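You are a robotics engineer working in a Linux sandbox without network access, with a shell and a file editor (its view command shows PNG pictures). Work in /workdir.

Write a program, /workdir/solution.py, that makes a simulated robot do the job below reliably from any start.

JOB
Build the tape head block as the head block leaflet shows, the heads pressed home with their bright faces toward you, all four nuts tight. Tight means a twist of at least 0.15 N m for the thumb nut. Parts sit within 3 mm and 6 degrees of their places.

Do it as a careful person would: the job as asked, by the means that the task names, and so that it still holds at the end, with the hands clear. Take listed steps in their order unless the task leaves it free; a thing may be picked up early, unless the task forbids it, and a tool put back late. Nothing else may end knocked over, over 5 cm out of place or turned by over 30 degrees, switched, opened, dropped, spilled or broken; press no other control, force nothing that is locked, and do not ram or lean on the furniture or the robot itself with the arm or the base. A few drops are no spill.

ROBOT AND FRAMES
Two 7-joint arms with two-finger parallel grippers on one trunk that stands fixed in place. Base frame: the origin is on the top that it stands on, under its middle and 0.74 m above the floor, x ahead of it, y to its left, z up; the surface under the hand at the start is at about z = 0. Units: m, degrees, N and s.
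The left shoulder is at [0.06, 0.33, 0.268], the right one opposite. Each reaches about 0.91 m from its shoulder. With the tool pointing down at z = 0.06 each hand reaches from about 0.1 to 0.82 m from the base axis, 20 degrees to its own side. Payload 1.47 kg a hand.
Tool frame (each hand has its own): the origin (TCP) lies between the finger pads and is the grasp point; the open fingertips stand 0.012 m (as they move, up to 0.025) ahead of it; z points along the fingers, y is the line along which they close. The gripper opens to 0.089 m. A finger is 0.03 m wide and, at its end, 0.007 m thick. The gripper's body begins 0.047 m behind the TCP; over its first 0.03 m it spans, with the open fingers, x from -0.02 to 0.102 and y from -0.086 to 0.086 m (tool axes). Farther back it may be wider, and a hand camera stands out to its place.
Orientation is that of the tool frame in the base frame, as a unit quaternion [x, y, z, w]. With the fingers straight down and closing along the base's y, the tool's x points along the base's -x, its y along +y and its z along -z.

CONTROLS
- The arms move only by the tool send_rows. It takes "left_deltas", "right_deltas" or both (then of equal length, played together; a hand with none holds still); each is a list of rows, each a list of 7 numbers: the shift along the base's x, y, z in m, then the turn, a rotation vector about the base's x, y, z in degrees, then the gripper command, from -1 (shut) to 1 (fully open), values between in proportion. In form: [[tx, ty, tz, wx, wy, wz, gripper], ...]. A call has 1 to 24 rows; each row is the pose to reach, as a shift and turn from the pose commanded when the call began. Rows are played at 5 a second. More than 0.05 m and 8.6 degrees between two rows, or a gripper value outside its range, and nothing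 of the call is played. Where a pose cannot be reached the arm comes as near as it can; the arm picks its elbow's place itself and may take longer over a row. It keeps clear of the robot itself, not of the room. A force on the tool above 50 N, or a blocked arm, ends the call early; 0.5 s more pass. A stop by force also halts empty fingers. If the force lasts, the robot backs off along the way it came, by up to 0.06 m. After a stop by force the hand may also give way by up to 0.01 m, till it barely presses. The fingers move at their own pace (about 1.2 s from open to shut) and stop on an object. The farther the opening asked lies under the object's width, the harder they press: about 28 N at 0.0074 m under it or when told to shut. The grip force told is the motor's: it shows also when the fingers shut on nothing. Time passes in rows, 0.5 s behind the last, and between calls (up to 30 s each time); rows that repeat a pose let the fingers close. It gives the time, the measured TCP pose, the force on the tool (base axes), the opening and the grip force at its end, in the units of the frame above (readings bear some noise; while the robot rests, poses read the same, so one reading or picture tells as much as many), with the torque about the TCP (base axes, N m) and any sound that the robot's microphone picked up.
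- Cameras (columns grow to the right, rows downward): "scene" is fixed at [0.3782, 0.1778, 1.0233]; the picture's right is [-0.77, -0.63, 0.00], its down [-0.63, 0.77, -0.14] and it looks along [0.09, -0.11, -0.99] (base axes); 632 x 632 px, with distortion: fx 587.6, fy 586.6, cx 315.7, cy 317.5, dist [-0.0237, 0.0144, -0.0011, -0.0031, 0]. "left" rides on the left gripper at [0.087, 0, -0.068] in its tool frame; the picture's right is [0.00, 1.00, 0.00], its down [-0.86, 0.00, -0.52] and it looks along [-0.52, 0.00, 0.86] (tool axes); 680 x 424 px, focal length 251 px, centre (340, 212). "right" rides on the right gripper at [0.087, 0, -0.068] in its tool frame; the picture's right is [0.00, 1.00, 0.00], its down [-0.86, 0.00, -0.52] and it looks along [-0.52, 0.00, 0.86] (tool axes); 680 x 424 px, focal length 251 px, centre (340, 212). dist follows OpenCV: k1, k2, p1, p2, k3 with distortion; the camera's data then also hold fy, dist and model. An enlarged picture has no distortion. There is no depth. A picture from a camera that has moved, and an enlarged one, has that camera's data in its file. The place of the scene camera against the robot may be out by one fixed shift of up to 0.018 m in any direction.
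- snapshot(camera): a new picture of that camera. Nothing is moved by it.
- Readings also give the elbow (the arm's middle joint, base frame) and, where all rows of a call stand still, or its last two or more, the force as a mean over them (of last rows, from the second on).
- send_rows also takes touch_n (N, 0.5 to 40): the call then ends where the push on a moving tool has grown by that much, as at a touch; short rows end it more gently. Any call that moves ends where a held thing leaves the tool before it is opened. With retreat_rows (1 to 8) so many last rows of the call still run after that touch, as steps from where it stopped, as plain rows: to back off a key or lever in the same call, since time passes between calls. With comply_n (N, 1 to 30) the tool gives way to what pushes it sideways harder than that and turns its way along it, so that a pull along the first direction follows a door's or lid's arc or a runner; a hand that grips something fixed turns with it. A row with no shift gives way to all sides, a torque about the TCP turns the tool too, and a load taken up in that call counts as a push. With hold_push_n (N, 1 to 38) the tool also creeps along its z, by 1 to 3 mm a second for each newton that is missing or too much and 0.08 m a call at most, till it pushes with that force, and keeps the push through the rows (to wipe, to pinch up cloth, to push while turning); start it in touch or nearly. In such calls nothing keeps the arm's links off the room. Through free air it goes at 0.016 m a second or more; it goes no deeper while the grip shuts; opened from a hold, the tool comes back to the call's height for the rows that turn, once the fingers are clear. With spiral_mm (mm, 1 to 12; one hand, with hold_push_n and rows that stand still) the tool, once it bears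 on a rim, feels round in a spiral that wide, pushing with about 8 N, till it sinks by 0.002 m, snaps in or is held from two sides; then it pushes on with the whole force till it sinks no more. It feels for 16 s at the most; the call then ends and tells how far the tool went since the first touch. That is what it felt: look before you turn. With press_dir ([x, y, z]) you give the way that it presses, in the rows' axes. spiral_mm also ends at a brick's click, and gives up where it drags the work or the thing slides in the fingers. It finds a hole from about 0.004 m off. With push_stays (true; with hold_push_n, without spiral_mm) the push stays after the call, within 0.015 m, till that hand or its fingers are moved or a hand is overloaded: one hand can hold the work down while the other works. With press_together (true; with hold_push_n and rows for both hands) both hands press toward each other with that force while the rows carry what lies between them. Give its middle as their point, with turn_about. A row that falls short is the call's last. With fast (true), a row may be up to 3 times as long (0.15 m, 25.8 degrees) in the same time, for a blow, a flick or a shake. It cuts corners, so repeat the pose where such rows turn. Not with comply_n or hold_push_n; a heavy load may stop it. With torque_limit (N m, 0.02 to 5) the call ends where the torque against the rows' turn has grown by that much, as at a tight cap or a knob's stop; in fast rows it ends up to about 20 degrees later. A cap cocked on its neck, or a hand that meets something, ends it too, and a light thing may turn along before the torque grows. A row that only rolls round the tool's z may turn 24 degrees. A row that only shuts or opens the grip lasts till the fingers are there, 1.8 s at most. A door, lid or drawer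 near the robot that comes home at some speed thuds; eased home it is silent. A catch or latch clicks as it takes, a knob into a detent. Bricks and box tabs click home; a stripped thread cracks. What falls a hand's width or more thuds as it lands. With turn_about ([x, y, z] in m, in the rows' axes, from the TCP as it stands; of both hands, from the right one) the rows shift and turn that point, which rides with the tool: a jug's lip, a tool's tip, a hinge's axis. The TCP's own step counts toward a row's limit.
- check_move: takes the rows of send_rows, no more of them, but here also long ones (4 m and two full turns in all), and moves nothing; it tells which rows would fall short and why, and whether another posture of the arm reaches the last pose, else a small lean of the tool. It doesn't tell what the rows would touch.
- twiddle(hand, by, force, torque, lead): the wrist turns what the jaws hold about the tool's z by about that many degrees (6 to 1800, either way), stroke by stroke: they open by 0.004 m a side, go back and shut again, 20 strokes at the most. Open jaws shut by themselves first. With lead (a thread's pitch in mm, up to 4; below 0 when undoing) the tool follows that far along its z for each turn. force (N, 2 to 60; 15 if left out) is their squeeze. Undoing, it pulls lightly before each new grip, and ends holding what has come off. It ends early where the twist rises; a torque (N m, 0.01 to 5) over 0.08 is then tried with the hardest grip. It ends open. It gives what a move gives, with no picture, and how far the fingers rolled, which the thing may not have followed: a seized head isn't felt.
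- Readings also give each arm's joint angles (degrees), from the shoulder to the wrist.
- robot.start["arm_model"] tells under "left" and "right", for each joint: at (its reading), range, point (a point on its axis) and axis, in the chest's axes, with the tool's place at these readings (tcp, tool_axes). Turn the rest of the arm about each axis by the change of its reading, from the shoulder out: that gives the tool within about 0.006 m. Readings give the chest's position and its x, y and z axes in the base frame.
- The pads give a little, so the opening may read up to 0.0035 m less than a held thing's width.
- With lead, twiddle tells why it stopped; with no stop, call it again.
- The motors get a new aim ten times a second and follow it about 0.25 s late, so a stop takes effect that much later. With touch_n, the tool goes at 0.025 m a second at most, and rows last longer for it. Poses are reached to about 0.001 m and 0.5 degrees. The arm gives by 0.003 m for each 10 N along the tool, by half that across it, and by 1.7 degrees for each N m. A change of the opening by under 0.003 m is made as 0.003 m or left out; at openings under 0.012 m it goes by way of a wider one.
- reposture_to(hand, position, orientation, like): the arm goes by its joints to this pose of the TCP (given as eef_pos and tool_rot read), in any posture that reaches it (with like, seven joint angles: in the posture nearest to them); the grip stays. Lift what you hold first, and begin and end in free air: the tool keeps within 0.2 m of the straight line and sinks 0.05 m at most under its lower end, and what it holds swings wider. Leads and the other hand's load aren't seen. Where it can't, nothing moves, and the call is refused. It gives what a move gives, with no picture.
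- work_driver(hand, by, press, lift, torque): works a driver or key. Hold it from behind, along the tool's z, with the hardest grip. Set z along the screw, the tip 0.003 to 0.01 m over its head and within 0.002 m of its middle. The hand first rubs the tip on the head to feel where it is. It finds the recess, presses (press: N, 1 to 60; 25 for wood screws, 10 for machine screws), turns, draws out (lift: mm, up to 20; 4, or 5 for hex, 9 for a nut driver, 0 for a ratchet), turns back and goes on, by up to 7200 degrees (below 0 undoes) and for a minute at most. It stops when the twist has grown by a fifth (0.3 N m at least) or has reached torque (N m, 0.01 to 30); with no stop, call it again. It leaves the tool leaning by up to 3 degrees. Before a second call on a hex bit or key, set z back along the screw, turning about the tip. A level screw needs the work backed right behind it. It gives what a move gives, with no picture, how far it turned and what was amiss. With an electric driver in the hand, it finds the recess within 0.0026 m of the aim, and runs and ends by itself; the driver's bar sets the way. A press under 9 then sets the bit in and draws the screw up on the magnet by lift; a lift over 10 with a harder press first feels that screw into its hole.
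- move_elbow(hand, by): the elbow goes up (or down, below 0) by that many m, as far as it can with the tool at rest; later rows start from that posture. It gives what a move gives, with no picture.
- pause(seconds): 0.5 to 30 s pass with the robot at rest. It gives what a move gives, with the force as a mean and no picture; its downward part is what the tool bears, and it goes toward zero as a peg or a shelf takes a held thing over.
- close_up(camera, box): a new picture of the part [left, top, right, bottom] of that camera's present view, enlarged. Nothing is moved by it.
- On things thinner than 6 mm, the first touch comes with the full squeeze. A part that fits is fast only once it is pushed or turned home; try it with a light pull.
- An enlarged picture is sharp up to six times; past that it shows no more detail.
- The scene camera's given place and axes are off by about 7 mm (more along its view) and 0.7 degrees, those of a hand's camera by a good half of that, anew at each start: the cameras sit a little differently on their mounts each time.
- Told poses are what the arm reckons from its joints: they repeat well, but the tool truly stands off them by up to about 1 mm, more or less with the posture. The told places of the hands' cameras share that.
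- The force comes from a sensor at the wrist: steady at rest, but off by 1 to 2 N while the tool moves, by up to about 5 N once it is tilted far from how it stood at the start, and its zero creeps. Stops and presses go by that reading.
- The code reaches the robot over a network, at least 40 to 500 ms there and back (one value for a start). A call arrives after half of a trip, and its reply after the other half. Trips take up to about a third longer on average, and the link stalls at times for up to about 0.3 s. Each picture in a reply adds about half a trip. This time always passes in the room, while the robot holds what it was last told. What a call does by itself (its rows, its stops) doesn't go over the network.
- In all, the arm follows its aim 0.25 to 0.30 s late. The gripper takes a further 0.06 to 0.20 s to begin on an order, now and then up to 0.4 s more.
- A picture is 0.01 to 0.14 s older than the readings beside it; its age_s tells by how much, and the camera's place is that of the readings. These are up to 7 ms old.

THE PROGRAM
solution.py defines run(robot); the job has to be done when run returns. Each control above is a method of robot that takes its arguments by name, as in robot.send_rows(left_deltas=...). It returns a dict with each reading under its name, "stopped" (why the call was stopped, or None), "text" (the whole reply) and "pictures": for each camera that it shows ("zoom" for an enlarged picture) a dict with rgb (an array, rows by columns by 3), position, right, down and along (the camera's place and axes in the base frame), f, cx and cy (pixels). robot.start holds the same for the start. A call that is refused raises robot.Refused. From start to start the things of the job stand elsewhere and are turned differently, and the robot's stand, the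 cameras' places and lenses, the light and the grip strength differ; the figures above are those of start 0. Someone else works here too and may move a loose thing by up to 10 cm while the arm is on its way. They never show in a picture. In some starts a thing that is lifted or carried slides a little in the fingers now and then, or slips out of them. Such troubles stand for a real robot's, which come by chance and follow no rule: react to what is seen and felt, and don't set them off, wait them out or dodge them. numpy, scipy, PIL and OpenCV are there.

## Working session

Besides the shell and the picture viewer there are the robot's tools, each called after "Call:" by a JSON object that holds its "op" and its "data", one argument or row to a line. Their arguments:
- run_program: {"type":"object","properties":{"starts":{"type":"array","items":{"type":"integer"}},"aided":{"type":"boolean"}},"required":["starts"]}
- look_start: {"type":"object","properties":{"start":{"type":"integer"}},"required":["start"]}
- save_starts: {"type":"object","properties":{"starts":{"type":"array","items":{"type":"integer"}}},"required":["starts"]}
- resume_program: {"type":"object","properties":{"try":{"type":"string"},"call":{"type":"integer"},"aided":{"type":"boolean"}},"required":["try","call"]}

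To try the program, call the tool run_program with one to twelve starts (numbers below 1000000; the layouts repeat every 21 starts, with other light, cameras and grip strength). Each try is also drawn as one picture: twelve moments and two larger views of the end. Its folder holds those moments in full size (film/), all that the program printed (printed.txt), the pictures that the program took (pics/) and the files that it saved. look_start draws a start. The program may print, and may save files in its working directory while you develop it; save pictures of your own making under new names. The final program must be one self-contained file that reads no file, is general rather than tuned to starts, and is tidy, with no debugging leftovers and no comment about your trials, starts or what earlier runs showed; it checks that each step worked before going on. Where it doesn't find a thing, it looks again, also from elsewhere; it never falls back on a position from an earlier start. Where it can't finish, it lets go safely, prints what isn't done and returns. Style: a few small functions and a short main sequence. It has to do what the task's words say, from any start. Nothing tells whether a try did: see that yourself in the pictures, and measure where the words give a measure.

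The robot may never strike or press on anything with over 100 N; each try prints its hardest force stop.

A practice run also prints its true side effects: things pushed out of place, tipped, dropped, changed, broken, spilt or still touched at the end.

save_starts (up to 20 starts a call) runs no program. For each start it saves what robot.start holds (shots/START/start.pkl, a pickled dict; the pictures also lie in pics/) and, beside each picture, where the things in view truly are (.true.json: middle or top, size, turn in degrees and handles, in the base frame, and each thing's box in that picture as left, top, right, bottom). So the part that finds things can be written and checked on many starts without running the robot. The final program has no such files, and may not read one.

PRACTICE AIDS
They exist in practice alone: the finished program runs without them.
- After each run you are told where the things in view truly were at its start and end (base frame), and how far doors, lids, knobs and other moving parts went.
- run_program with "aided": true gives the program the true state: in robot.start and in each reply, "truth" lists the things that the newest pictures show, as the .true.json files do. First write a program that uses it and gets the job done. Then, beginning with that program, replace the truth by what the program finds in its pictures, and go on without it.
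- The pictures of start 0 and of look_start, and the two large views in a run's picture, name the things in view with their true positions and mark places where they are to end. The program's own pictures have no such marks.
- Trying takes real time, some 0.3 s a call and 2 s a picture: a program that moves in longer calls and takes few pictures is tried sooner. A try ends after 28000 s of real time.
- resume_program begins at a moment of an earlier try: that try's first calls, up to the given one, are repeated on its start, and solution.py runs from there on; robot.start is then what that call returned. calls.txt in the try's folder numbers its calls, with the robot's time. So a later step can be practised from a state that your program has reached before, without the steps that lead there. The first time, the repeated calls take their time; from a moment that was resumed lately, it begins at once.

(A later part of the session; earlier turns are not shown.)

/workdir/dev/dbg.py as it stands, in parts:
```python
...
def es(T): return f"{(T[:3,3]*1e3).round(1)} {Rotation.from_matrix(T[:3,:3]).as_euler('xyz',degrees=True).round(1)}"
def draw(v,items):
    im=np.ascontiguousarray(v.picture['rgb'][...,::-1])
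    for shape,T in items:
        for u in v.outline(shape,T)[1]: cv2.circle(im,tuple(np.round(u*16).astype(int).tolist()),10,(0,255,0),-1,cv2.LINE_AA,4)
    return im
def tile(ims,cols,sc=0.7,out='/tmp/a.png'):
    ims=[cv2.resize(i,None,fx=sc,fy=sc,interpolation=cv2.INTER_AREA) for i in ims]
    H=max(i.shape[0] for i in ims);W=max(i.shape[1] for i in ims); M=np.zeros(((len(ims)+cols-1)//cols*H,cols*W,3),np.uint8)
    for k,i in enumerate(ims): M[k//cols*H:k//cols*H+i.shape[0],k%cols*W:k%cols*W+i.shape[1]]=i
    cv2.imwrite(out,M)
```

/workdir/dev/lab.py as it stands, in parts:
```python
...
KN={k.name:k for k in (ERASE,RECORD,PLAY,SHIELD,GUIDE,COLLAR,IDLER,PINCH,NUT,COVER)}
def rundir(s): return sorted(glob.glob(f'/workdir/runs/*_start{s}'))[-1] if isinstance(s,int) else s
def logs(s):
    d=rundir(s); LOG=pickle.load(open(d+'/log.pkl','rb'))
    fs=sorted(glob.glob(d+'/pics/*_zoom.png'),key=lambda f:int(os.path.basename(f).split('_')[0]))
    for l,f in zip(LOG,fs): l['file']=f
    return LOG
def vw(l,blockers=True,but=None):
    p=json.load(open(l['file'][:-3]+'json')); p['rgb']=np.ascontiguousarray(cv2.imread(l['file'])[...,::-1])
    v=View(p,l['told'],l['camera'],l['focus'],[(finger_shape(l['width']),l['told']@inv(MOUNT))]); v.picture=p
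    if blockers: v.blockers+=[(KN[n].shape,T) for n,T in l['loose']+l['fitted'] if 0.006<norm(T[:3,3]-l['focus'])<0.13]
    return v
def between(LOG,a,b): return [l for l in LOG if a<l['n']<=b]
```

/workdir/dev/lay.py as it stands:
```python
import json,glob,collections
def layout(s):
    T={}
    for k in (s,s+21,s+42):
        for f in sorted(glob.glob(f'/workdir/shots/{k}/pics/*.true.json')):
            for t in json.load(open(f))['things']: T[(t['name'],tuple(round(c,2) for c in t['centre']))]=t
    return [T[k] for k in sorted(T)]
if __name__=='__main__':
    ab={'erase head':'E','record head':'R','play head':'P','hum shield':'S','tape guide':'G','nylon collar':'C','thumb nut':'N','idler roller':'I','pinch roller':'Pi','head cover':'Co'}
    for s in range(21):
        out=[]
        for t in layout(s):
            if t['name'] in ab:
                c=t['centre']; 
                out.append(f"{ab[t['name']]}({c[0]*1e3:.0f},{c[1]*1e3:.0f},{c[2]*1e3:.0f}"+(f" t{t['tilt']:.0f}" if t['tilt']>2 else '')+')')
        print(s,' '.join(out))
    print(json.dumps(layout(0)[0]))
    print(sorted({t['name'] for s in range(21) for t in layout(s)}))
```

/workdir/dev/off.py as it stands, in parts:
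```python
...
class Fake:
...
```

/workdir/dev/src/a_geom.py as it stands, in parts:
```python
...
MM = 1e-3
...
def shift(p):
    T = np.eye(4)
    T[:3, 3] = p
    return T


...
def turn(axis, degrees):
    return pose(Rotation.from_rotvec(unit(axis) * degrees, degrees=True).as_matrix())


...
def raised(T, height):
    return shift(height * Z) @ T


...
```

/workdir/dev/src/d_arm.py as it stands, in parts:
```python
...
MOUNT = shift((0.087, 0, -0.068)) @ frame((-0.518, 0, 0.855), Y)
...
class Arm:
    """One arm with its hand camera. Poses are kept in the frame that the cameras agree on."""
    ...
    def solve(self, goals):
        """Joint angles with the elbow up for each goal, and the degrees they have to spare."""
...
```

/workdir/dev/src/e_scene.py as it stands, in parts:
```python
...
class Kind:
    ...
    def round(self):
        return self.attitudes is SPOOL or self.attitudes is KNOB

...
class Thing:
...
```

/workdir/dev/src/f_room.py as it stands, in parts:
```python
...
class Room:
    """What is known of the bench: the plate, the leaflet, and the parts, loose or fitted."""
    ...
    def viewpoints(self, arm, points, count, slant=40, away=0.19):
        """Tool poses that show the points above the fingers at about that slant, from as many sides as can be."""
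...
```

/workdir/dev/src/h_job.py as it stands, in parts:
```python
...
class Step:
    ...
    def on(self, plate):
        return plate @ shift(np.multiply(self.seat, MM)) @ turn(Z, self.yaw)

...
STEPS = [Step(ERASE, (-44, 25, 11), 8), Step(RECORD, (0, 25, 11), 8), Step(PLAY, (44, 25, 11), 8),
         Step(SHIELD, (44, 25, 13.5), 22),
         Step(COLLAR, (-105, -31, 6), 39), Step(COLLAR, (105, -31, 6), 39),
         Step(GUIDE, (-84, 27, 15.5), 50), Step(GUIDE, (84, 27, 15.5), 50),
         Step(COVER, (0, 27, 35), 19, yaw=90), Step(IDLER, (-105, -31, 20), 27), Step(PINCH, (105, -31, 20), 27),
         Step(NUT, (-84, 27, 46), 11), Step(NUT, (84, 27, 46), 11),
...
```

```bash
cd /workdir; cat dev/spy.py dev/lab.py dev/ed.py dev/mk.sh dev/tr.sh; cat dev/dbg.py | head -30
```

```text
# ======== development only ========
import time, json, traceback
OPT=globals().get('OPT',{})
_View=View
class View(_View):
    def __init__(s,picture,*a,**k): super().__init__(picture,*a,**k); s.picture=picture; s.n=SPY.n
LOG=[]; T0=time.time()
class Spy:
    def __init__(s,r): s.r=r; s.start=r.start; s.Refused=r.Refused; s.truth=[]; s.n=0; s.clock=0; s.last=None; s.troubles=0
    def __getattr__(s,n):
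        def f(**k):
            if time.time()-T0>OPT.get('limit',6000) or s.troubles>OPT.get('troubles',5): raise RuntimeError('cut off')
            s.n+=1; x=getattr(s.r,n)(**k); s.clock=x.get('clock',s.clock)
            if n=='close_up': s.truth=x.get('truth',[])
            t=' | '.join(l for l in x['text'].split('\n') if not l.startswith(('right_','left_','chest','right j','left j','clock')))
            if n!='close_up' and (x.get('stopped') or 'heard' in t or n=='twiddle'): say('   >',n,{a:b for a,b in k.items() if 'deltas' not in a and a!='hand'},t.split('; the commanded')[0][:230])
            return x
        return f
def say(*a): print(f'[{SPY.n} {SPY.clock:.0f}s r{time.time()-T0:.0f}]',*a,flush=True)
def mm(p): return (np.asarray(p)*1e3).round(1).tolist()
def true_of(kind,at):
    ts=[t for t in SPY.truth if t['name']==kind.name]
    if not ts: return None
    return min(ts,key=lambda t:norm(np.subtract(t['centre'],at)))
def middle(kind,T): return apply(T,[0,0,-0.004]) if kind.shape is HEAD else T[:3,3]
def vs(kind,T):
    t=true_of(kind,T[:3,3])
    return f"{kind.name} {mm(T[:3,3])} t{angle(T[:3,2],Z):.0f} y{np.degrees(np.arctan2(T[1,0],T[0,0])):.0f}"+(f" err {mm(middle(kind,T)-t['centre'])} true t{t['tilt']} y{t['yaw']}" if t else '')
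def wrap(cls,name,after=None,before=None):
    f=getattr(cls,name)
    def g(s,*a,**k):
        if before: before(s,*a,**k)
        r=f(s,*a,**k)
        if after: after(s,r,*a,**k)
        return r
    setattr(cls,name,g)
def log_view(s,v,*a,**k):
    LOG.append(dict(n=v.n,by=sys._getframe(2).f_code.co_name,arm=s.arm.name,width=s.arm.width,focus=v.focus,told=v.told,camera=v.camera,truth=SPY.truth,joints=s.arm.joints,plate=s.room.plate,
        load=s.arm.load and (s.arm.load.kind.name,s.arm.load.pose),loose=[(t.kind.name,t.pose) for t in s.room.loose],fitted=[(t.kind.name,t.pose) for t in s.room.fitted]))
    if len(LOG)%10==0: pickle.dump(LOG,open('log.pkl','wb'))
import sys
wrap(Eyes,'look',log_view)
wrap(Eyes,'find_kit',lambda s,r:say('kit',es(s.room.plate),es(s.room.leaflet),mm(s.right.offset)))
_rec=recognise
def recognise(kinds,spot,views,*a):
    t=_rec(kinds,spot,views,*a)
    if len(views)>1: say('  see',vs(t.kind,t.pose),f'{t.score:.0f} {t.share:.2f}')
    return t
wrap(Eyes,'take_stock',lambda s,r:say('stock missing',[k.name for k in s.missing()],len(s.room.loose)))
_agr=agreement
def agreement(shape,T,views):
    r=_agr(shape,T,views); who=sys._getframe(1).f_code.co_name
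    if who in('follow','calibrate') or who=='scan' and r[1]<0.65: say('  agree',who,mm(T[:3,3]),round(r[1],2))
    return r
wrap(Hands,'follow',lambda s,r,t:say('  follow',vs(t.kind,t.pose)))
def tell(s,g):
    T=g.thing.pose@g.approach
    say(f"PICK {g.thing.kind.name} {g.arm.name} cost {g.cost:.1f} w{g.width*1e3:.0f}/{g.opening*1e3-9:.0f} tilt {angle(T[:3,2],-Z):.0f} camz {T[2,0]:.2f} s {g.hold[0,3]*1e3:.0f} d {(fingertips(g.width)-g.hold[2,3])*1e3:.1f} put {g.tilt}")
wrap(Hands,'pick',lambda s,r,g:say('  gripped',round(s.arm.width*1e3,1),mm(s.arm.load.pose[:3,3]),s.arm.joints.round().tolist()),tell)
wrap(Hands,'feel',lambda s,r,g,f:r and say('  short',round(r*1e3,1)))
def pre_line(s,st): SPY.H=s.arm.load.pose.copy()
def hand(s,r,st):
    k=s.arm.load.kind; t=true_of(k,s.arm.tool[:3,3]); H=SPY.H
    say('  lined',mm((r-s.arm.aim)[:2,3]),'slide',mm((s.arm.load.pose-H)[2,3]),'true',t and (mm(apply(inv(s.arm.tool),t['centre'])-middle(k,H)),t['tilt']))
wrap(Hands,'line_up',hand,pre_line)
def ent(s,r,st,g): SPY.goal=g; say('  entered',mm((s.arm.tool-g)[:3,3]))
wrap(Hands,'enter',ent)
def lg(s):
    if getattr(SPY,'__dict__').get('goal') is not None: say('  pushed',mm((s.arm.tool-SPY.goal)[:3,3])); SPY.goal=None
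wrap(Hands,'let_go',None,lg)
wrap(Hands,'carry_out',lambda s,r,st:say('DONE',st.kind.name))
if OPT.get('no_twiddle'):
    Hands.tighten=lambda s:True
    STEPS[:]=STEPS
def count_trouble(s,r): SPY.troubles+=1
wrap(Hands,'make_safe',count_trouble)
_run=run
def run(robot):
    global SPY; SPY=Spy(robot)
    out=sys.stdout; sys.stdout=open('trace.txt','w')
    try: (globals().get('choose',lambda r:None)(robot) or _run)(SPY)
    except Exception as e: print(e) if 'cut off' in str(e) else traceback.print_exc(file=sys.stdout)
    finally:
        pickle.dump(LOG,open('log.pkl','wb')); sys.stdout.close(); sys.stdout=out
        L=open('trace.txt').read().split('\n'); print(sum('DONE' in l for l in L),'done;',sum('Trying' in l for l in L),'retries;',L[-2][:150],round(time.time()-T0))
from off import *
import os
FILES=sorted(f[13:] for f in glob.glob('/workdir/dev/src/*.py'))+['dbg.py']
G=load(*FILES); globals().update({k:v for k,v in G.items() if not k.startswith('__')})
from lay import layout
def data(s):
    LOG,truth,err,plate=pickle.load(open(sorted(glob.glob(f'/workdir/runs/*_start{s}/log.pkl'))[-1],'rb'))
    for l in LOG:
        p=l['picture']; told=shift(p['position'])@frame(p['along'],p['right'])
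        l['view']=v=View(p,told,told@err,l['focus'],[(finger_shape(l['width']),told@inv(MOUNT))]); v.picture=p
    return LOG,plate
import json
KN={k.name:k for k in (ERASE,RECORD,PLAY,SHIELD,GUIDE,COLLAR,IDLER,PINCH,NUT,COVER)}
def rundir(s): return sorted(glob.glob(f'/workdir/runs/*_start{s}'))[-1] if isinstance(s,int) else s
def logs(s):
    d=rundir(s); LOG=pickle.load(open(d+'/log.pkl','rb'))
    fs=sorted(glob.glob(d+'/pics/*_zoom.png'),key=lambda f:int(os.path.basename(f).split('_')[0]))
    for l,f in zip(LOG,fs): l['file']=f
    return LOG
def vw(l,blockers=True,but=None):
    p=json.load(open(l['file'][:-3]+'json')); p['rgb']=np.ascontiguousarray(cv2.imread(l['file'])[...,::-1])
    v=View(p,l['told'],l['camera'],l['focus'],[(finger_shape(l['width']),l['told']@inv(MOUNT))]); v.picture=p
    if blockers: v.blockers+=[(KN[n].shape,T) for n,T in l['loose']+l['fitted'] if 0.006<norm(T[:3,3]-l['focus'])<0.13]
    return v
def between(LOG,a,b): return [l for l in LOG if a<l['n']<=b]
def sub(f,a,b):
    s=open('/workdir/dev/src/'+f).read(); assert s.count(a)==1,(f,a,s.count(a)); open('/workdir/dev/src/'+f,'w').write(s.replace(a,b))
def cut(f,a,b,new):
    s=open('/workdir/dev/src/'+f).read(); i=s.index(a); j=s.index(b,i) if b else len(s); open('/workdir/dev/src/'+f,'w').write(s[:i]+new+s[j:])
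#!/bin/sh
cd /workdir/dev; cat "$@" > ../solution.py
#!/bin/sh
# tr.sh start [from call] [to call]
f=$(ls -d /workdir/runs/*_start$1 | tail -1)/trace.txt
awk -v a=${2:-0} -v b=${3:-99999} '{ if (match($0,/^\[[0-9]+/)) n=substr($0,2,RLENGTH-1)+0; if (n>=a && n<=b) print }' $f | grep -v -E "agree follow|changed by as much|gripped" | sed -E 's/ r[0-9]+\]/]/; s/  +/ /g; s/, /,/g; s/send_rows //; s/the (left|right) tool went since the first touch/went/; s/stopped in row [0-9]+ \((left|right) hand\)://; s/it sank and bears again.*/sank/' | cut -c1-${4:-150}

import pickle
np.set_printoptions(precision=4,suppress=True,linewidth=170)
def es(T): return f"{(T[:3,3]*1e3).round(1)} {Rotation.from_matrix(T[:3,:3]).as_euler('xyz',degrees=True).round(1)}"
def draw(v,items):
    im=np.ascontiguousarray(v.picture['rgb'][...,::-1])
    for shape,T in items:
        for u in v.outline(shape,T)[1]: cv2.circle(im,tuple(np.round(u*16).astype(int).tolist()),10,(0,255,0),-1,cv2.LINE_AA,4)
    return im
def tile(ims,cols,sc=0.7,out='/tmp/a.png'):
    ims=[cv2.resize(i,None,fx=sc,fy=sc,interpolation=cv2.INTER_AREA) for i in ims]
    H=max(i.shape[0] for i in ims);W=max(i.shape[1] for i in ims); M=np.zeros(((len(ims)+cols-1)//cols*H,cols*W,3),np.uint8)
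    for k,i in enumerate(ims): M[k//cols*H:k//cols*H+i.shape[0],k%cols*W:k%cols*W+i.shape[1]]=i
    cv2.imwrite(out,M)
```

```bash
cd /workdir; d=$(ls -d runs/*_start189 | tail -1); sed -n 298,312p $d/calls.txt | cut -c1-260; for s in 190 191 192 193 198 220 200 201 202 203 204; do echo $s; dev/tr.sh $s | grep -m1 -B3 "Trying again" | cut -c1-130; done
```

```text
298 832.1 s close_up
299 833.8 s send_rows
300 835.9 s send_rows
301 851.4 s send_rows
302 853.4 s send_rows
303 855.3 s send_rows
304 856.8 s send_rows
305 862.2 s send_rows
306 863.7 s send_rows
307 867.3 s send_rows
308 872.5 s send_rows
309 874.9 s send_rows
310 880.1 s send_rows
311 882.6 s send_rows
312 885.4 s send_rows
190
[334 898s] > {'hold_push_n': 10,'spiral_mm': 3} went: [-0.0001,-0.0002,-0.0059] | heard: snap |  sank
[334 898s] entered [-0.6,-0.6,0.4]
[335 900s] pushed [0.1,-2.7,-5.4]
Trying again: the left hand did not get where it was sent.
191
[215 596s] follow erase head [806.3,89.2,14.9] t36 y-1 err [-0.6,0.6,-1.4] true t36 y-2.0
[221 610s] short 5.7
[232 632s] see erase head [554.0,151.6,11.0] t90 y-120 err [2.5,2.7,0.0] true t90 y-30.0 -9 0.35
Trying again: the erase head is not where it was set down.
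192
[301 915s] > {'hold_push_n': 10,'spiral_mm': 3} went: [-0.0027,0.0007,-0.0068] | heard: snap |  sank
[301 915s] entered [-2.1,1.5,0.3]
[302 917s] pushed [-1.4,0.9,-1.7]
Trying again: the left hand did not get where it was sent.
193
[241 642s] PICK erase head left cost 4.8 w22/22 tilt 60 camz 0.87 s -8 d 5.0 put -30
[245 656s] follow erase head [804.2,-19.4,20.0] t90 y-140 err [0.8,-6.4,-1.0] true t90 y-49.0
[247 661s] short 13.5
Trying again: the fingers met something on their way to the erase head.
198
[268 744s] > {'hold_push_n': 10,'spiral_mm': 3} went: [-0.0018,0.001,-0.006] | heard: snap |  sank
[268 744s] entered [-2.0,1.0,0.3]
[269 745s] pushed [-0.8,0.2,-1.0]
Trying again: the left hand did not get where it was sent.
220
[338 863s] follow erase head [496.9,165.6,9.5] t90 y-75 err [0.8,0.6,-0.5] true t90 y-75.0
[345 880s] short 4.9
[355 900s] see erase head [577.1,178.1,5.3] t90 y-169 err [3.3,-11.0,-5.7] true t90 y0.0 -13 0.32
Trying again: the erase head is not where it was set down.
200
[260 772s] follow erase head [563.0,166.5,9.4] t90 y-103 err [0.9,0.6,-0.5] true t90 y-105.0
[268 793s] short 6.2
[279 816s] see erase head [573.0,178.9,10.4] t92 y-62 err [3.4,-8.1,-0.5] true t90 y-21.0 -13 0.36
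Trying again: the erase head is not where it was set down.
201
[339 940s] follow erase head [808.5,10.2,19.9] t90 y39 err [1.0,-3.7,-0.1] true t90 y37.0
[347 959s] short 2.4
[356 974s] see erase head [549.8,222.9,11.3] t90 y-98 err [0.8,-0.7,0.3] true t90 y-104.0 25 0.55
Trying again: the erase head is not where it was set down.
202
[445 1173s] > {'hold_push_n': 10,'spiral_mm': 3} went: [-0.0008,0.0013,-0.0059] | heard: snap |  sank
[445 1173s] entered [-0.5,1.1,0.7]
[446 1174s] pushed [0.3,-0.2,-2.5]
Trying again: the left hand did not get where it was sent.
203
[392 1005s] > {'hold_push_n': 10,'spiral_mm': 3} went: [0.0004,0.0004,-0.0024] |  sank
[395 1008s] short 7.8
[396 1017s] > {'hold_push_n': 10,'spiral_mm': 5} went: [-0.0041,0.0001,0.0009] |  sank
Trying again: the erase head did not find its place.
204
[320 874s] > {'hold_push_n': 10,'spiral_mm': 3} went: [0.0005,0.0,-0.0061] | heard: snap |  sank
[320 874s] entered [0.7,-0.8,0.4]
[321 876s] pushed [1.0,-1.0,0.2]
Trying again: the left hand did not get where it was sent.
```

```bash
cd /workdir; d=$(ls -d runs/*_start189 | tail -1); ls $d; ls $d/film | head -20; dev/tr.sh 189 300 322 400; grep -n "^\[30[0-9]" $d/trace.txt | cut -c1-400; cat $d/printed.txt | head
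```

```text
calls.txt
film
film.png
log.pkl
pics
printed.txt
solution.py
trace.txt
00_0s.png
01_42s.png
02_71s.png
03_114s.png
04_187s.png
05_284s.png
06_358s.png
07_496s.png
08_692s.png
09_908s.png
10_1009s.png
11_1147s.png
[300 836s] short 6.8
[301 851s] > {'hold_push_n': 10,'spiral_mm': 3} went: [-0.0015,0.0008,-0.0062] | heard: snap |  sank
[301 851s] entered [-0.8,0.6,0.1]
[302 853s] pushed [-0.1,-0.6,-2.7]
Trying again: the left hand did not get where it was sent.
[322 920s] stock missing ['erase head'] 14
Trying again: no erase head can be found.
40:[300 836s r1579]    > send_rows {'touch_n': 4} stopped in row 6 (left hand): the force on the tool changed by as much as was asked
41:[300 836s r1579]   short 6.8
42:[301 851s r1651]    > send_rows {'hold_push_n': 10, 'spiral_mm': 3} the left tool went since the first touch: [-0.0015, 0.0008, -0.0062] | heard: snap | stopped in row 5 (left hand): it sank and bears again, or is held from two sides
43:[301 851s r1651]   entered [-0.8, 0.6, 0.1]
44:[302 853s r1660]   pushed [-0.1, -0.6, -2.7]
0 done; 6 retries; cut off 2035
```

```bash
cd /workdir/dev; cat off.py; cat > /tmp/t1.py <<'E'
from lab import *
L=logs(189)
for l in between(L,285,312): print(l['n'],l['by'],l['arm'],es(l['told']@inv(MOUNT)),l['joints'].round())
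E
OMP_NUM_THREADS=1 PYTHONPATH=. python3 /tmp/t1.py
```

```text
import pickle,sys,glob,time
def load(*fs):
    g={}
    exec(''.join(open('/workdir/dev/'+f).read() for f in fs),g)
    return g
class Fake:
    def __init__(s,n): s.start=pickle.load(open(f'/workdir/shots/{n}/start.pkl','rb'))Traceback (most recent call last):
  File "/tmp/t1.py", line 1, in <module>
    from lab import *
  File "/workdir/dev/lab.py", line 4, in <module>
    G=load(*FILES); globals().update({k:v for k,v in G.items() if not k.startswith('__')})
  File "/workdir/dev/off.py", line 4, in load
    exec(''.join(open('/workdir/dev/'+f).read() for f in fs),g)
    ~~~~^^^^^^^^^^^^^^^^^^^^^^^^^^^^^^^^^^^^^^^^^^^^^^^^^^^^^^^
  File "<string>", line 14, in <module>
ModuleNotFoundError: No module named 'cv2'
```

```bash
cd /workdir/dev; which -a python python3; for p in $(which -a python python3); do $p -c "import cv2,sys;print(sys.executable,cv2.__version__)" 2>&1 | tail -1; done; echo $PYTHONPATH
```

```text
/bin/python
/bin/python3
```

```bash
cd /workdir/dev; cat > py <<'E'
#!/bin/sh
# runs a script (or stdin) with the lab on the path
cd /workdir/dev; OMP_NUM_THREADS=1 PYTHONPATH=/workdir/dev:$PYTHONPATH exec python "$@"
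E
chmod +x py; ./py /tmp/t1.py
```

```text
286 inspect left [535.8 147.5  97.2] [ 179.8   15.1 -149.9] [  20.   14.    5.  126.  -24.   34. -106.]
289 inspect left [548.8 195.2  97.8] [-179.8   15.1  120. ] [ 34.  13. -22. 127.  30.  33. 109.]
291 follow left [565.4 166.   83.7] [179.9   0.   58.5] [ 33.  23. -16. 113.   9.  45.  70.]
298 line_up left [507.9 -29.2  92.4] [-179.6   -0.2  -90.2] [ 28.  29.  12. 101.  -8.  50. -46.]
```

```bash
cd /workdir/dev; ls ../shots | tr '\n' ' '; cat > /tmp/t1.py <<'E'
from lab import *
L=logs(189); l=between(L,297,298)[0]
arm=Arm(Fake(0),'left',1); room=Room(); room.plate=l['plate']; room.loose=[Thing(KN[n],T) for n,T in l['loose']]
import re
k=[x for x in open(rundir(189)+'/trace.txt') if ' kit ' in x][0]; print(k)
v=list(map(float,re.findall(r'-?\d+\.?\d*',k.split('kit')[1])))
room.leaflet=shift(np.array(v[6:9])*MM)@turn(Z,v[11])
arm.aim=arm.tool=raised(l['told']@inv(MOUNT),0.012); arm.joints=l['joints']; arm.width=arm.opening=0.03
seat=STEPS[0].on(room.plate)
for g in room.viewpoints(arm,[seat[:3,3]+0.001*Z],3):
    j,sp=arm.solve(g[None]); print(es(g),j.round(),sp)
print(arm.limits, arm.solve(arm.tool[None]))
E
./py /tmp/t1.py
```

```text
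0 1 10 11 12 13 14 15 16 17 18 19 2 20 21 22 23 3 4 42 5 6 7 8 9 [55 119s r209] kit [464.1  -4.9  29.3] [  0.    0.  179.6] [ 456.7 -236.8    2.7] [  0.    0.  179.6] [-0.8, 0.4, -0.2]

[525.7   0.6 129.6] [180.  15.  60.] [[ 30.  25.   0. 101.  18.  55.  79.]] [67.3765]
[490.2 -60.9 129.6] [ 180.   15. -120.] [[ 47.  30.   0.  92. -16.  63. -65.]] [58.4064]
[525.7 -60.9 129.6] [180.  15. -60.] [[ 42.  46.   0.  65.  -5.  84. -17.]] [30.8103]
[[-175.  175.]
 [-116.  118.]
 [-175.  175.]
 [  -3.  181.]
 [-175.  175.]
 [ -95.  178.]
 [-175.  175.]] (array([[ 38.7138,  27.1762,   0.    , 101.5627,  -0.1303,  50.8728, -51.3959]]), array([67.4373]))
```

```bash
cd /workdir/dev; cat > /workdir/solution.py <<'E'
import numpy as np
def run(robot):
    def go(tag,rows,**k):
        r=robot.send_rows(left_deltas=rows,**k)
        print(tag,np.round(np.array(r['left_eef_pos'])*1e3,1),np.round(r['left_ft_force'],1),' | '.join(l for l in r['text'].split('\n') if not l.startswith(('right_','left_','chest','clock')))[:400])
        return r
    p=np.array(robot.start['left_eef_pos']); d=np.array([0.45,0.2,0.04])-p
    go('down',[[*(d*t/10),0,0,0,-1] for t in range(1,11)])
    go('feel',[[0,0,-0.003*t,0,0,0,-1] for t in range(1,11)],touch_n=4)
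    go('push',[[0,0,0,0,0,0,-1]]*5,hold_push_n=25)
    go('still',[[0,0,0,0,0,0,-1]]*3)
    go('up',[[0,0,0.015*t,0,0,0,-1] for t in range(1,4)])
    go('feel',[[0,0,-0.003*t,0,0,0,-1] for t in range(1,21)],touch_n=4)
    go('push',[[0,0,0,0,0,0,-1]]*15,hold_push_n=25)
    go('still',[[0,0,0,0,0,0,-1]]*3)
    go('up',[[0,0,0.015*t,0,0,0,-1] for t in range(1,4)])
    go('feel',[[0,0,-0.003*t,0,0,0,-1] for t in range(1,21)],touch_n=4)
    go('push',[[0,0,0,0,0,0,-1]]*5,hold_push_n=25,spiral_mm=1)
    go('still',[[0,0,0,0,0,0,-1]]*3)
    go('up',[[0,0,0.015*t,0,0,0,-1] for t in range(1,4)])
    go('feel',[[0,0,-0.003*t,0,0,0,-1] for t in range(1,21)],touch_n=25)
    go('still',[[0,0,0,0,0,0,-1]]*3)
    go('up',[[0,0,0.015*t,0,0,0,-1] for t in range(1,4)])
E
```

```text
(no output)
```

Call:
{"op": "run_program", "data": {
  "starts": [189],
  "aided": true
}}

```text
start 189: the program ran to its end; ended at 53 s after 16 calls; force stops 0; side effects: none; picture: runs/020_start189/film.png
truly, at the start (base frame, m): hum shield middle [0.188, -0.063, 0.024], turned 155.0 degrees; tape guide middle [0.594, -0.171, 0.026], turned 30.0 degrees; nylon collar middle [0.676, 0.017, 0.016], turned 9.0 degrees; tape guide middle [0.275, -0.063, 0.026], turned -1.0 degrees; nylon collar middle [0.263, 0.003, 0.016], turned -165.0 degrees; idler roller middle [0.687, -0.048, 0.018], turned -119.0 degrees; pinch roller middle [0.205, 0.045, 0.018], turned -180.0 degrees; head cover middle [0.465, -0.125, 0.027], turned 180.0 degrees; erase head middle [0.729, -0.144, 0.021], turned 81.0 degrees; record head middle [0.739, 0.007, 0.021], turned 24.0 degrees; play head middle [0.828, -0.019, 0.021], turned 78.0 degrees; thumb nut middle [0.792, -0.13, 0.017],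 turned 173.0 degrees; thumb nut middle [0.164, -0.13, 0.017], turned 85.0 degrees; thumb nut middle [0.618, -0.096, 0.017], turned 129.0 degrees; thumb nut middle [0.46, -0.197, 0.017], turned -76.0 degrees; head block plate middle [0.465, -0.005, 0.045], turned 180.0 degrees
truly, at the end (base frame, m): hum shield middle [0.188, -0.063, 0.024], turned 155.0 degrees; tape guide middle [0.594, -0.171, 0.026], turned 30.0 degrees; nylon collar middle [0.676, 0.017, 0.016], turned 9.0 degrees; tape guide middle [0.275, -0.063, 0.026], turned -1.0 degrees; nylon collar middle [0.263, 0.003, 0.016], turned -165.0 degrees; idler roller middle [0.687, -0.048, 0.018], turned -119.0 degrees; pinch roller middle [0.205, 0.045, 0.018], turned -180.0 degrees; head cover middle [0.465, -0.125, 0.027], turned 180.0 degrees; erase head middle [0.729, -0.144, 0.021], turned 81.0 degrees; record head middle [0.739, 0.007, 0.021], turned 24.0 degrees; play head middle [0.828, -0.019, 0.021], turned 78.0 degrees; thumb nut middle [0.792, -0.13, 0.017], turned 173.0 degrees; thumb nut middle [0.164, -0.13, 0.017], turned 85.0 degrees; thumb nut middle [0.618, -0.096, 0.017], turned 129.0 degrees; thumb nut middle [0.46, -0.197, 0.017], turned -76.0 degrees; head block plate middle [0.465, -0.005, 0.045], turned 180.0 degrees
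down [449.5 200.3  39.4] [-0.5  0.3  0. ] left joints allow a turn about the tool's z of: [10.0, -360.0]
feel [449.8 200.1  24.1] [-0.5  0.   0.7] left joints allow a turn about the tool's z of: [20.0, -360.0] | stopped in row 7 (left hand): the force on the tool changed by as much as was asked; the commanded pose now lies on the row's line, as far along as the tool got
push [449.8 200.1  24. ] [-11.4   3.6  24.8] left joints allow a turn about the tool's z of: [60.0, -360.0]
still [449.8 200.1  24. ] [-11.2   3.4  25. ] left joints allow a turn about the tool's z of: [60.0, -360.0]
up [449.8 200.2  59. ] [-0.2 -0.1 -0.4] left joints allow a turn about the tool's z of: [10.0, -340.0]
feel [449.9 200.5  24.1] [-0.9 -0.1  0.8] left joints allow a turn about the tool's z of: [20.0, -360.0] | stopped in row 14 (left hand): the force on the tool changed by as much as was asked; the commanded pose now lies on the row's line, as far along as the tool got
push [450.2 200.4  24. ] [-11.3   3.4  25.2] left joints allow a turn about the tool's z of: [60.0, -360.0]
still [450.2 200.4  24. ] [-11.4   3.4  25.1] left joints allow a turn about the tool's z of: [60.0, -360.0]
up [450.1 200.   59.6] [-0.3  0.  -0.1] left joints allow a turn about the tool's z of: [10.0, -340.0]
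feel [449.6 199.8  24.1] [-0.3 -0.2  0.9] left joints allow a turn about the tool's z of: [20.0, -360.0] | stopped in row 14 (left hand): the force on the tool changed by as much as was asked; the commanded pose now lies on the row's line, as far along as the tool got
push [449.6 200.2  24.1] [0.7 1.2 7.7] left joints allow a turn about the tool's z of: [20.0, -360.0] | the left tool went since the first touch: [0.0, 0.0004, 0.0001]
still [449.6 200.2  24.1] [1.4 1.2 6.9] left joints allow a turn about the tool's z of: [20.0, -360.0]
up [447.3 199.9  65.5] [-0.2 -0.2  0.1] left joints allow a turn about the tool's z of: [10.0, -340.0]
feel [447.4 199.7  24.2] [-0.8  0.   1.2] left joints allow a turn about the tool's z of: [20.0, -360.0] | stopped in row 18 (left hand): the force on the tool changed by as much as was asked; the commanded pose now lies on the row's line, as far along as the tool got
still [447.4 199.7  24.2] [-0.4 -0.3  0.2] left joints allow a turn about the tool's z of: [20.0, -360.0]
up [446.5 199.7  69.5] [-0.1 -0.1  0.2] left joints allow a turn about the tool's z of: [10.0, -340.0]
```

```bash
cd /workdir/dev; cat > /tmp/t1.py <<'E'
from lab import *
ims=[]
for s,n in ((191,232),(220,355),(200,279),(201,356)):
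    L=[l for l in between(logs(f'/workdir/runs/019_start{s}'),n-14,n) if l['by']=='inspect'][-3:]
    for l in L: ims.append(draw(vw(l),[]))
    print(s,[ (l['n'],l['arm'],round(l['width'],3)) for l in L])
tile(ims,3,0.6)
E
./py /tmp/t1.py
```

```text
191 [(226, 'left', 0.031), (230, 'left', 0.031), (232, 'left', 0.031)]
220 [(349, 'left', 0.031), (353, 'left', 0.031), (355, 'left', 0.031)]
200 [(272, 'left', 0.031), (276, 'left', 0.031), (279, 'left', 0.031)]
201 [(351, 'left', 0.031), (354, 'left', 0.031), (356, 'left', 0.031)]
```

View /tmp/a.png

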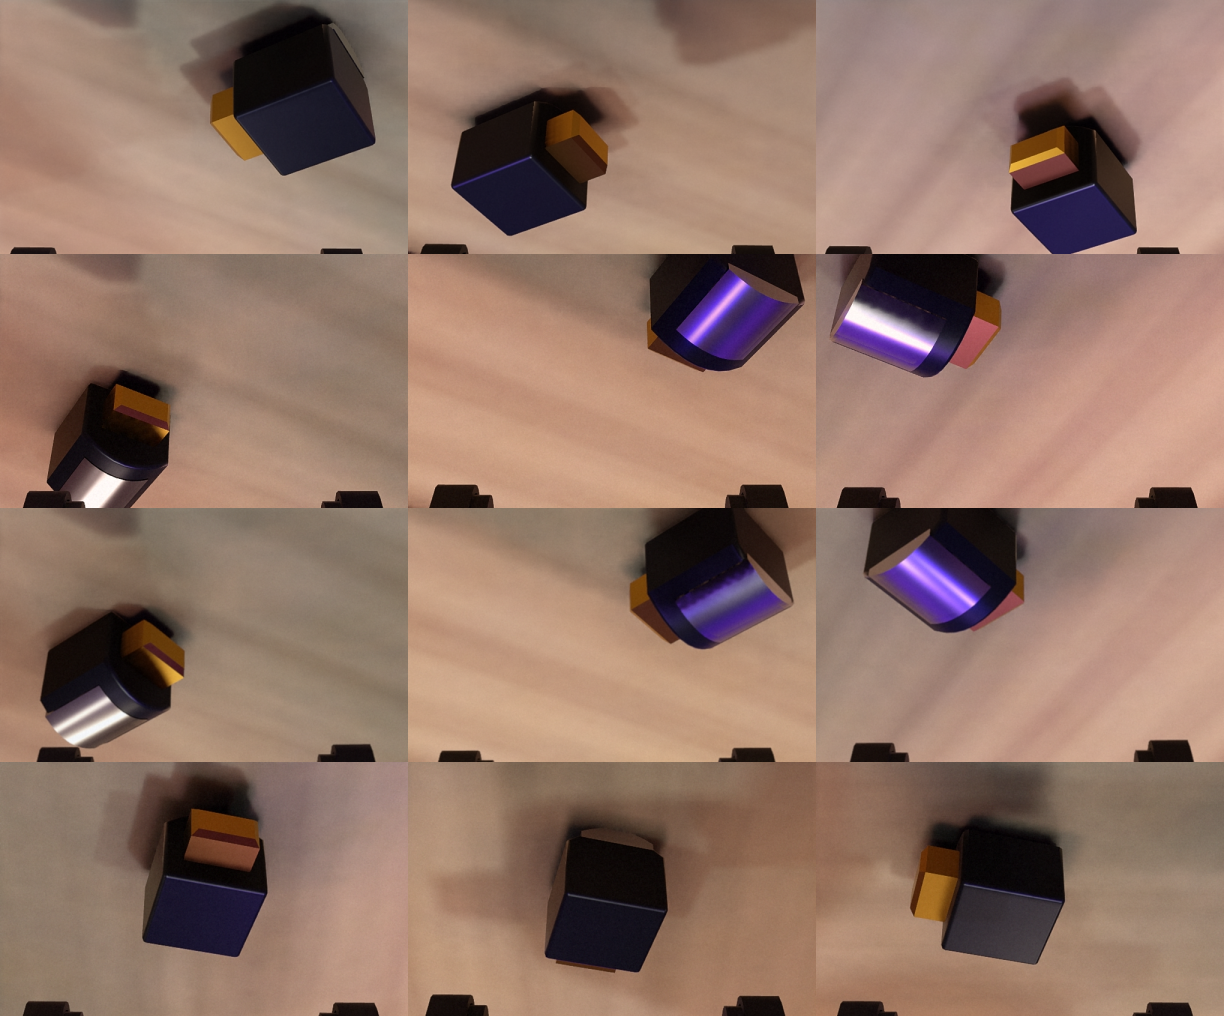

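```bash
cd /workdir; for s in 189 190 191 192 193 198 220 200 201 202 203 204; do echo "== $s"; grep -h -E "PICK|follow |short|see erase|Trying|gripped" runs/019_start$s/trace.txt | awk '/PICK/{p=1} p' | awk '/did not get/{exit} {print}' | grep -v agree| sed -E 's/ r[0-9]+\]/]/; s/  +/ /g; s/, /,/g; s/erase head //; s/^\[([0-9]+) [0-9]+s\]/\1/; s/(gripped [0-9.]+ \[[^]]*\]).*/\1/' | tr '\n' ';' | cut -c1-1300; echo; done
```

```text
== 189
217 PICK right cost 10.7 w30/30 tilt 3 camz -0.06 s 0 d 2.5 put 0;227 follow [732.8,-143.3,19.4] t90 y82 err [-0.2,1.3,-1.6] true t90 y81.0;230 gripped 29.9 [0.5,-3.9,20.7];240 short 3.8;259 see [494.9,164.7,10.0] t90 y-105 err [-1.2,0.6,-0.0] true t90 y-105.0 58 0.73;259 PICK left cost 4.5 w22/22 tilt 31 camz -0.50 s 4 d 0.0 put 60;270 follow [495.5,164.6,10.0] t90 y-105 err [-0.6,0.6,-0.0] true t90 y-105.0;273 gripped 22.1 [5.0,0.0,24.8];277 short 5.3;289 see [565.9,165.8,18.7] t0 y-32 err [-1.1,-0.2,-0.3] true t0 y-30.0 75 0.84;289 PICK left cost -3.7 w22/22 tilt 0 camz -0.00 s -0 d 5.0 put None;291 follow [565.8,165.6,18.7] t0 y-31 err [-1.2,-0.4,-0.3] true t0 y-30.0;294 gripped 22.1 [0.0,0.0,19.4];300 short 6.8;

== 190
297 PICK left cost 6.0 w22/22 tilt 30 camz -0.50 s 4 d 2.5 put 60;302 follow [633.2,-6.9,20.5] t90 y75 err [-1.0,0.1,-0.5] true t90 y75.0;305 gripped 22.1 [4.6,0.0,22.1];311 short 4.5;323 see [563.0,162.5,18.8] t0 y153 err [-0.0,-0.5,-0.2] true t0 y152.0 61 0.76;323 PICK left cost -3.7 w22/22 tilt 0 camz -0.00 s -0 d 5.0 put None;325 follow [562.9,162.7,18.8] t0 y153 err [-0.1,-0.3,-0.2] true t0 y152.0;328 gripped 22.1 [0.2,0.0,19.8];333 short 7.5;

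== 191
213 PICK left cost 13.4 w22/30 tilt 24 camz 0.40 s 4 d 2.5 put 60;215 follow [806.3,89.2,14.9] t36 y-1 err [-0.6,0.6,-1.4] true t36 y-2.0;218 gripped 22.0 [3.3,0.0,22.8];221 short 5.7;232 see [554.0,151.6,11.0] t90 y-120 err [2.5,2.7,0.0] true t90 y-30.0 -9 0.35;Trying again: the is not where it was set down.;244 see [552.6,145.5,9.1] t90 y-31 err [-0.3,1.9,-1.9] true t90 y-30.0 56 0.70;244 PICK left cost 6.7 w22/22 tilt 45 camz 0.71 s -4 d -3.0 put -45;246 follow [552.5,144.6,9.1] t90 y-30 err [-0.5,1.0,-1.9] true t90 y-30.0;249 gripped 22.0 [-4.4,0.0,27.8];253 short 4.2;263 see [495.4,167.2,18.3] t0 y-91 err [-0.6,1.2,-0.7] true t0 y-90.0 67 0.82;263 PICK left cost -2.8 w22/22 tilt 0 camz -0.00 s -0 d 5.0 put None;265 follow [495.5,166.7,18.3] t0 y-89 err [-0.5,0.7,-0.7] true t0 y-90.0;268 gripped 22.0 [-0.6,0.0,20.4];273 short 7.8;

== 192
290 PICK left cost -3.4 w22/22 tilt 0 camz -0.00 s -0 d 5.0 put None;292 follow [645.3,58.0,32.3] t0 y-180 err [0.3,2.0,-0.7] true t0 y180.0;295 gripped 22.1 [-0.1,0.0,19.2];300 short 7.6;

== 193
241 PICK left cost 4.8 w22/22 tilt 60 camz 0.87 s -8 d 5.0 put -30;245 follow [804.2,-19.4,20.0] t90 y-140 err [0.8,-6.4,-1.0] true t90 y-49.0;247 short 13.5;Trying again: the fingers met something on their way to the erase head.;264 see [805.1,-20.8,20.1] t90 y-48 err [2.1,-0.1,0.1] true t90 y-47.0 30 0.58;271 PICK right cost 6.4 w22/22 tilt 30 camz -0.50 s 4 d 2.5 put 60;281 follow [804.9,-20.2,20.1] t90 y-47 err [1.8,0.5,0.1] true t90 y-47.0;284 gripped 21.9 [4.8,0.0,21.8];295 short 5.9;320 see [567.8,225.5,18.3] t0 y105 err [1.8,0.5,-0.7] true t0 y106.0 69 0.84;320 PICK left cost -3.0 w22/22 tilt 0 camz -0.00 s -0 d 5.0 put None;331 follow [566.7,225.9,18.3] t0 y106 err [0.7,0.9,-0.7] true t0 y106.0;334 gripped 21.9 [0.3,-0.0,19.9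];340 short 7.6;

== 198
217 PICK left cost 11.7 w30/30 tilt 44 camz 0.69 s -8 d 2.5 put 45;220 follow [794.6,-89.3,19.0] t90 y151 err [-0.4,1.2,-2.0] true t90 y151.0;223 gripped 30.1 [-7.5,-4.0,21.2];226 short 2.8;236 see [565.3,224.7,9.6] t90 y-105 err [0.2,0.7,-0.4] true t90 y-105.0 69 0.80;236 PICK left cost 6.2 w22/22 tilt 31 camz -0.50 s 4 d 0.0 put 60;238 follow [565.3,225.0,9.6] t90 y-105 err [0.2,1.0,-0.4] true t90 y-105.0;241 gripped 22.0 [3.7,0.0,24.3];246 short 6.0;256 see [566.0,166.4,18.5] t0 y-28 err [0.0,0.4,-0.5] true t0 y-30.0 67 0.78;256 PICK left cost -3.7 w22/22 tilt 0 camz 0.00 s -0 d 5.0 put None;258 follow [566.2,166.3,18.5] t0 y-30 err [0.2,0.3,-0.5] true t0 y-30.0;261 gripped 22.0 [-0.6,-0.0,19.4];267 short 6.7;

== 220
278 PICK right cost 10.7 w30/30 tilt 6 camz 0.11 s 0 d 2.5 put 0;289 follow [745.1,-142.5,19.3] t90 y57 err [0.7,-0.3,-0.6] true t90 y58.0;292 gripped 30.0 [-0.4,4.0,21.6];298 short 3.5;327 see [496.1,164.7,9.5] t90 y-75 err [-0.0,-0.2,-0.5] true t90 y-75.0 74 0.84;327 PICK left cost 4.5 w22/22 tilt 30 camz -0.50 s 4 d 0.0 put 60;338 follow [496.9,165.6,9.5] t90 y-75 err [0.8,0.6,-0.5] true t90 y-75.0;341 gripped 22.0 [4.4,0.0,25.0];345 short 4.9;355 see [577.1,178.1,5.3] t90 y-169 err [3.3,-11.0,-5.7] true t90 y0.0 -13 0.32;Trying again: the is not where it was set down.;367 see [574.3,196.7,10.1] t90 y1 err [1.3,-0.3,-0.9] true t90 y0.0 66 0.73;367 PICK left cost 5.8 w22/22 tilt 30 camz -0.50 s 4 d 2.5 put 60;369 follow [574.7,196.7,10.1] t90 y-0 err [1.7,-0.3,-0.9] true t90 y0.0;372 gripped 22.0 [3.5,0.0,22.0];376 short 5.1;389 see [565.3,163.5,18.7] t0 y151 err [1.3,-0.5,-0.3] true t0 y151.0 75 0.82;389 PICK left cost -3.7 w22/22 tilt 0 camz 0.00 s -0 d 5.0 put None;391 follow [565.3,163.3,18.7] t0 y151 err [1.3,-0.7,-0.3] true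 t0 y151.0;394 gripped 22.0 [0.4,-0.0,19.7];399 short 7.7;

== 200
235 PICK left cost 11.2 w30/30 tilt 22 camz 0.37 s 4 d -0.0 put 15;237 follow [690.3,17.6,19.2] t90 y56 err [-0.0,-1.2,-0.7] true t90 y56.0;240 gripped 30.1 [3.9,4.0,24.3];244 short 4.2;256 see [561.8,165.0,9.4] t90 y-105 err [-0.4,-1.0,-0.5] true t90 y-105.0 34 0.59;256 PICK left cost 4.6 w22/22 tilt 31 camz -0.50 s 4 d 0.0 put 60;260 follow [563.0,166.5,9.4] t90 y-103 err [0.9,0.6,-0.5] true t90 y-105.0;263 gripped 22.1 [4.9,0.0,24.8];268 short 6.2;279 see [573.0,178.9,10.4] t92 y-62 err [3.4,-8.1,-0.5] true t90 y-21.0 -13 0.36;Trying again: the is not where it was set down.;291 see [574.4,191.2,9.8] t90 y-23 err [-0.1,-1.5,-1.2] true t90 y-21.0 53 0.66;291 PICK left cost 6.6 w22/22 tilt 30 camz -0.50 s 0 d 2.5 put 60;293 follow [574.8,191.2,9.8] t90 y-21 err [0.4,-1.6,-1.2] true t90 y-21.0;296 gripped 22.1 [-0.4,0.0,22.3];301 short 5.9;311 see [550.0,169.7,14.6] t40 y141 err [-0.6,-1.3,-0.4] true t41 y141.0 48 0.75;311 PICK left cost 1.7 w22/22 tilt 5 camz 0.09 s 4 d 5.0 put 45;313 follow [550.7,170.4,14.6] t40 y142 err [0.1,-0.7,-0.4] true t41 y141.0;316 gripped 22.1 [3.7,-0.0,19.9];320 short 5.4;329 see [561.9,167.3,18.2] t0 y15 err [-0.1,-1.7,-0.8] true t0 y16.0 68 0.79;329 PICK left cost -3.6 w22/22 tilt 0 camz 0.00 s -0 d 5.0 put None;331 follow [562.6,167.6,18.2] t0 y16 

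== 201
334 PICK left cost 12.8 w22/22 tilt 30 camz -0.50 s 8 d 5.0 put -30;339 follow [808.5,10.2,19.9] t90 y39 err [1.0,-3.7,-0.1] true t90 y37.0;342 gripped 22.1 [8.6,-0.0,20.3];347 short 2.4;356 see [549.8,222.9,11.3] t90 y-98 err [0.8,-0.7,0.3] true t90 y-104.0 25 0.55;Trying again: the is not where it was set down.;367 see [550.5,223.4,10.4] t90 y-105 err [1.4,-0.6,-0.6] true t90 y-104.0 39 0.62;425 PICK left cost 6.4 w22/22 tilt 60 camz 0.87 s -8 d 5.0 put -30;429 follow [548.4,224.1,10.4] t90 y-105 err [-0.8,0.1,-0.6] true t90 y-104.0;432 gripped 22.1 [-8.0,0.0,19.9];436 short 4.1;445 see [548.1,222.0,20.9] t0 y-105 err [0.1,-2.0,1.9] true t0 y-105.0 36 0.61;445 PICK left cost -3.5 w22/22 tilt 0 camz 0.00 s -0 d 5.0 put None;447 follow [547.9,223.8,20.9] t0 y-105 err [-0.1,-0.2,1.9] true t0 y-105.0;450 gripped 22.1 [-0.0,0.0,19.4];455 short 7.8;459 short 7.1;

== 202
362 PICK right cost 11.0 w30/30 tilt 6 camz -0.11 s 0 d 2.5 put 15;371 follow [688.9,-141.8,20.0] t89 y-127 err [-3.0,-1.3,-1.1] true t90 y-127.0;374 gripped 30.1 [-0.0,-4.0,21.9];380 short 3.1;403 see [491.5,167.9,9.9] t90 y-106 err [-1.7,0.8,-0.1] true t90 y-105.0 51 0.68;403 PICK left cost 4.5 w22/22 tilt 30 camz -0.50 s 4 d 0.0 put 60;414 follow [492.8,168.4,9.9] t90 y-104 err [-0.3,1.4,-0.1] true t90 y-105.0;417 gripped 22.0 [4.5,0.0,25.1];421 short 5.9;432 see [561.5,168.5,19.1] t0 y-30 err [-1.5,0.5,0.1] true t0 y-30.0 63 0.76;432 PICK left cost -3.7 w22/22 tilt 0 camz -0.00 s -0 d 5.0 put None;435 follow [562.1,168.1,19.1] t0 y-29 err [-0.9,0.1,0.1] true t0 y-30.0;438 gripped 22.0 [-0.2,0.0,19.4];444 short 7.4;

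== 203
304 PICK right cost 12.4 w30/30 tilt 29 camz 0.49 s -4 d 2.5 put 30;315 follow [813.1,-12.4,20.1] t90 y38 err [1.6,0.8,-0.9] true t90 y38.0;318 gripped 30.0 [-4.0,4.0,21.8];324 short 3.5;352 see [564.7,165.2,10.5] t90 y-30 err [1.7,-0.3,0.5] true t90 y-29.0 54 0.70;352 PICK left cost 5.8 w22/22 tilt 30 camz -0.49 s 4 d 0.0 put 60;363 follow [564.7,165.0,10.5] t90 y-30 err [1.7,-0.6,0.5] true t90 y-29.0;366 gripped 22.0 [4.4,0.0,25.4];370 short 4.1;380 see [567.1,164.1,19.2] t0 y-30 err [1.1,0.1,0.2] true t0 y-31.0 63 0.76;380 PICK left cost -3.7 w22/22 tilt 0 camz 0.00 s -0 d 5.0 put None;382 follow [567.1,164.5,19.2] t0 y-31 err [1.1,0.5,0.2] true t0 y-31.0;385 gripped 22.0 [-0.3,-0.0,19.2];391 short 9.0;395 short 7.8;Trying again: the did not find its place.;401 short 4.5;412 see [567.6,164.8,19.1] t0 y-61 err [0.6,-0.2,0.1] true t0 y-60.0 72 0.82;465 see [637.6,49.3,10.7] t90 y0 err [70.6,-111.7,-4.3] true t0 y-60.0 14 0.48;508 see [765.4,-192.1,20.0] t0 y0 err [198.4,-357.1,1.0] true t0 y-60.0 7 0.45;544 see [634.6,58.0,22.1] t90 y-87 err [71.6,-106.9,7.1] true t0 y-60.0 -5 0.37;Trying again: no can be found.;583 see [567.6,164.6,19.2] t0 y-62 err [0.6,-0.4,0.2] true t0 y-60.0 61 0.75;583 PICK left cost -3.2 w22/22 tilt 0 camz -0.00 s -0 d 5.0 put None;585 follow [567.7,164.4

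== 204
249 PICK left cost 21.7 w22/26 tilt 60 camz 0.87 s -4 d 0.0 put -30;252 follow [829.1,98.2,10.9] t180 y179 err [-0.9,-0.9,-0.1] true t180 y179.0;255 gripped 26.2 [-4.7,-0.0,25.6];259 short 6.2;268 see [563.7,222.1,9.8] t89 y-105 err [-1.4,-1.0,-1.3] true t90 y-105.0 50 0.74;268 PICK left cost 8.7 w30/30 tilt 6 camz 0.10 s 0 d 2.5 put -15;270 follow [563.8,222.3,9.8] t89 y-105 err [-1.4,-0.7,-1.3] true t90 y-105.0;273 gripped 30.1 [0.3,4.0,20.8];276 short 4.4;286 see [492.6,222.6,9.1] t90 y-104 err [-1.5,-0.3,-0.9] true t90 y-105.0 49 0.68;286 PICK left cost 4.8 w22/22 tilt 30 camz -0.50 s 4 d 0.0 put 60;290 follow [494.2,222.1,9.1] t90 y-105 err [0.1,-1.0,-0.9] true t90 y-105.0;293 gripped 22.1 [4.7,0.0,24.5];297 short 2.9;308 see [564.2,164.6,18.6] t0 y-30 err [-0.8,-0.4,-0.4] true t0 y-31.0 70 0.80;308 PICK left cost -3.7 w22/22 tilt 0 camz 0.00 s -0 d 5.0 put None;310 follow [564.3,164.7,18.5] t0 y-31 err [-0.7,-0.3,-0.5] true t0 y-31.0;313 gripped 22.1 [-0.3,-0.0,19.8];319 short 6.8;
```

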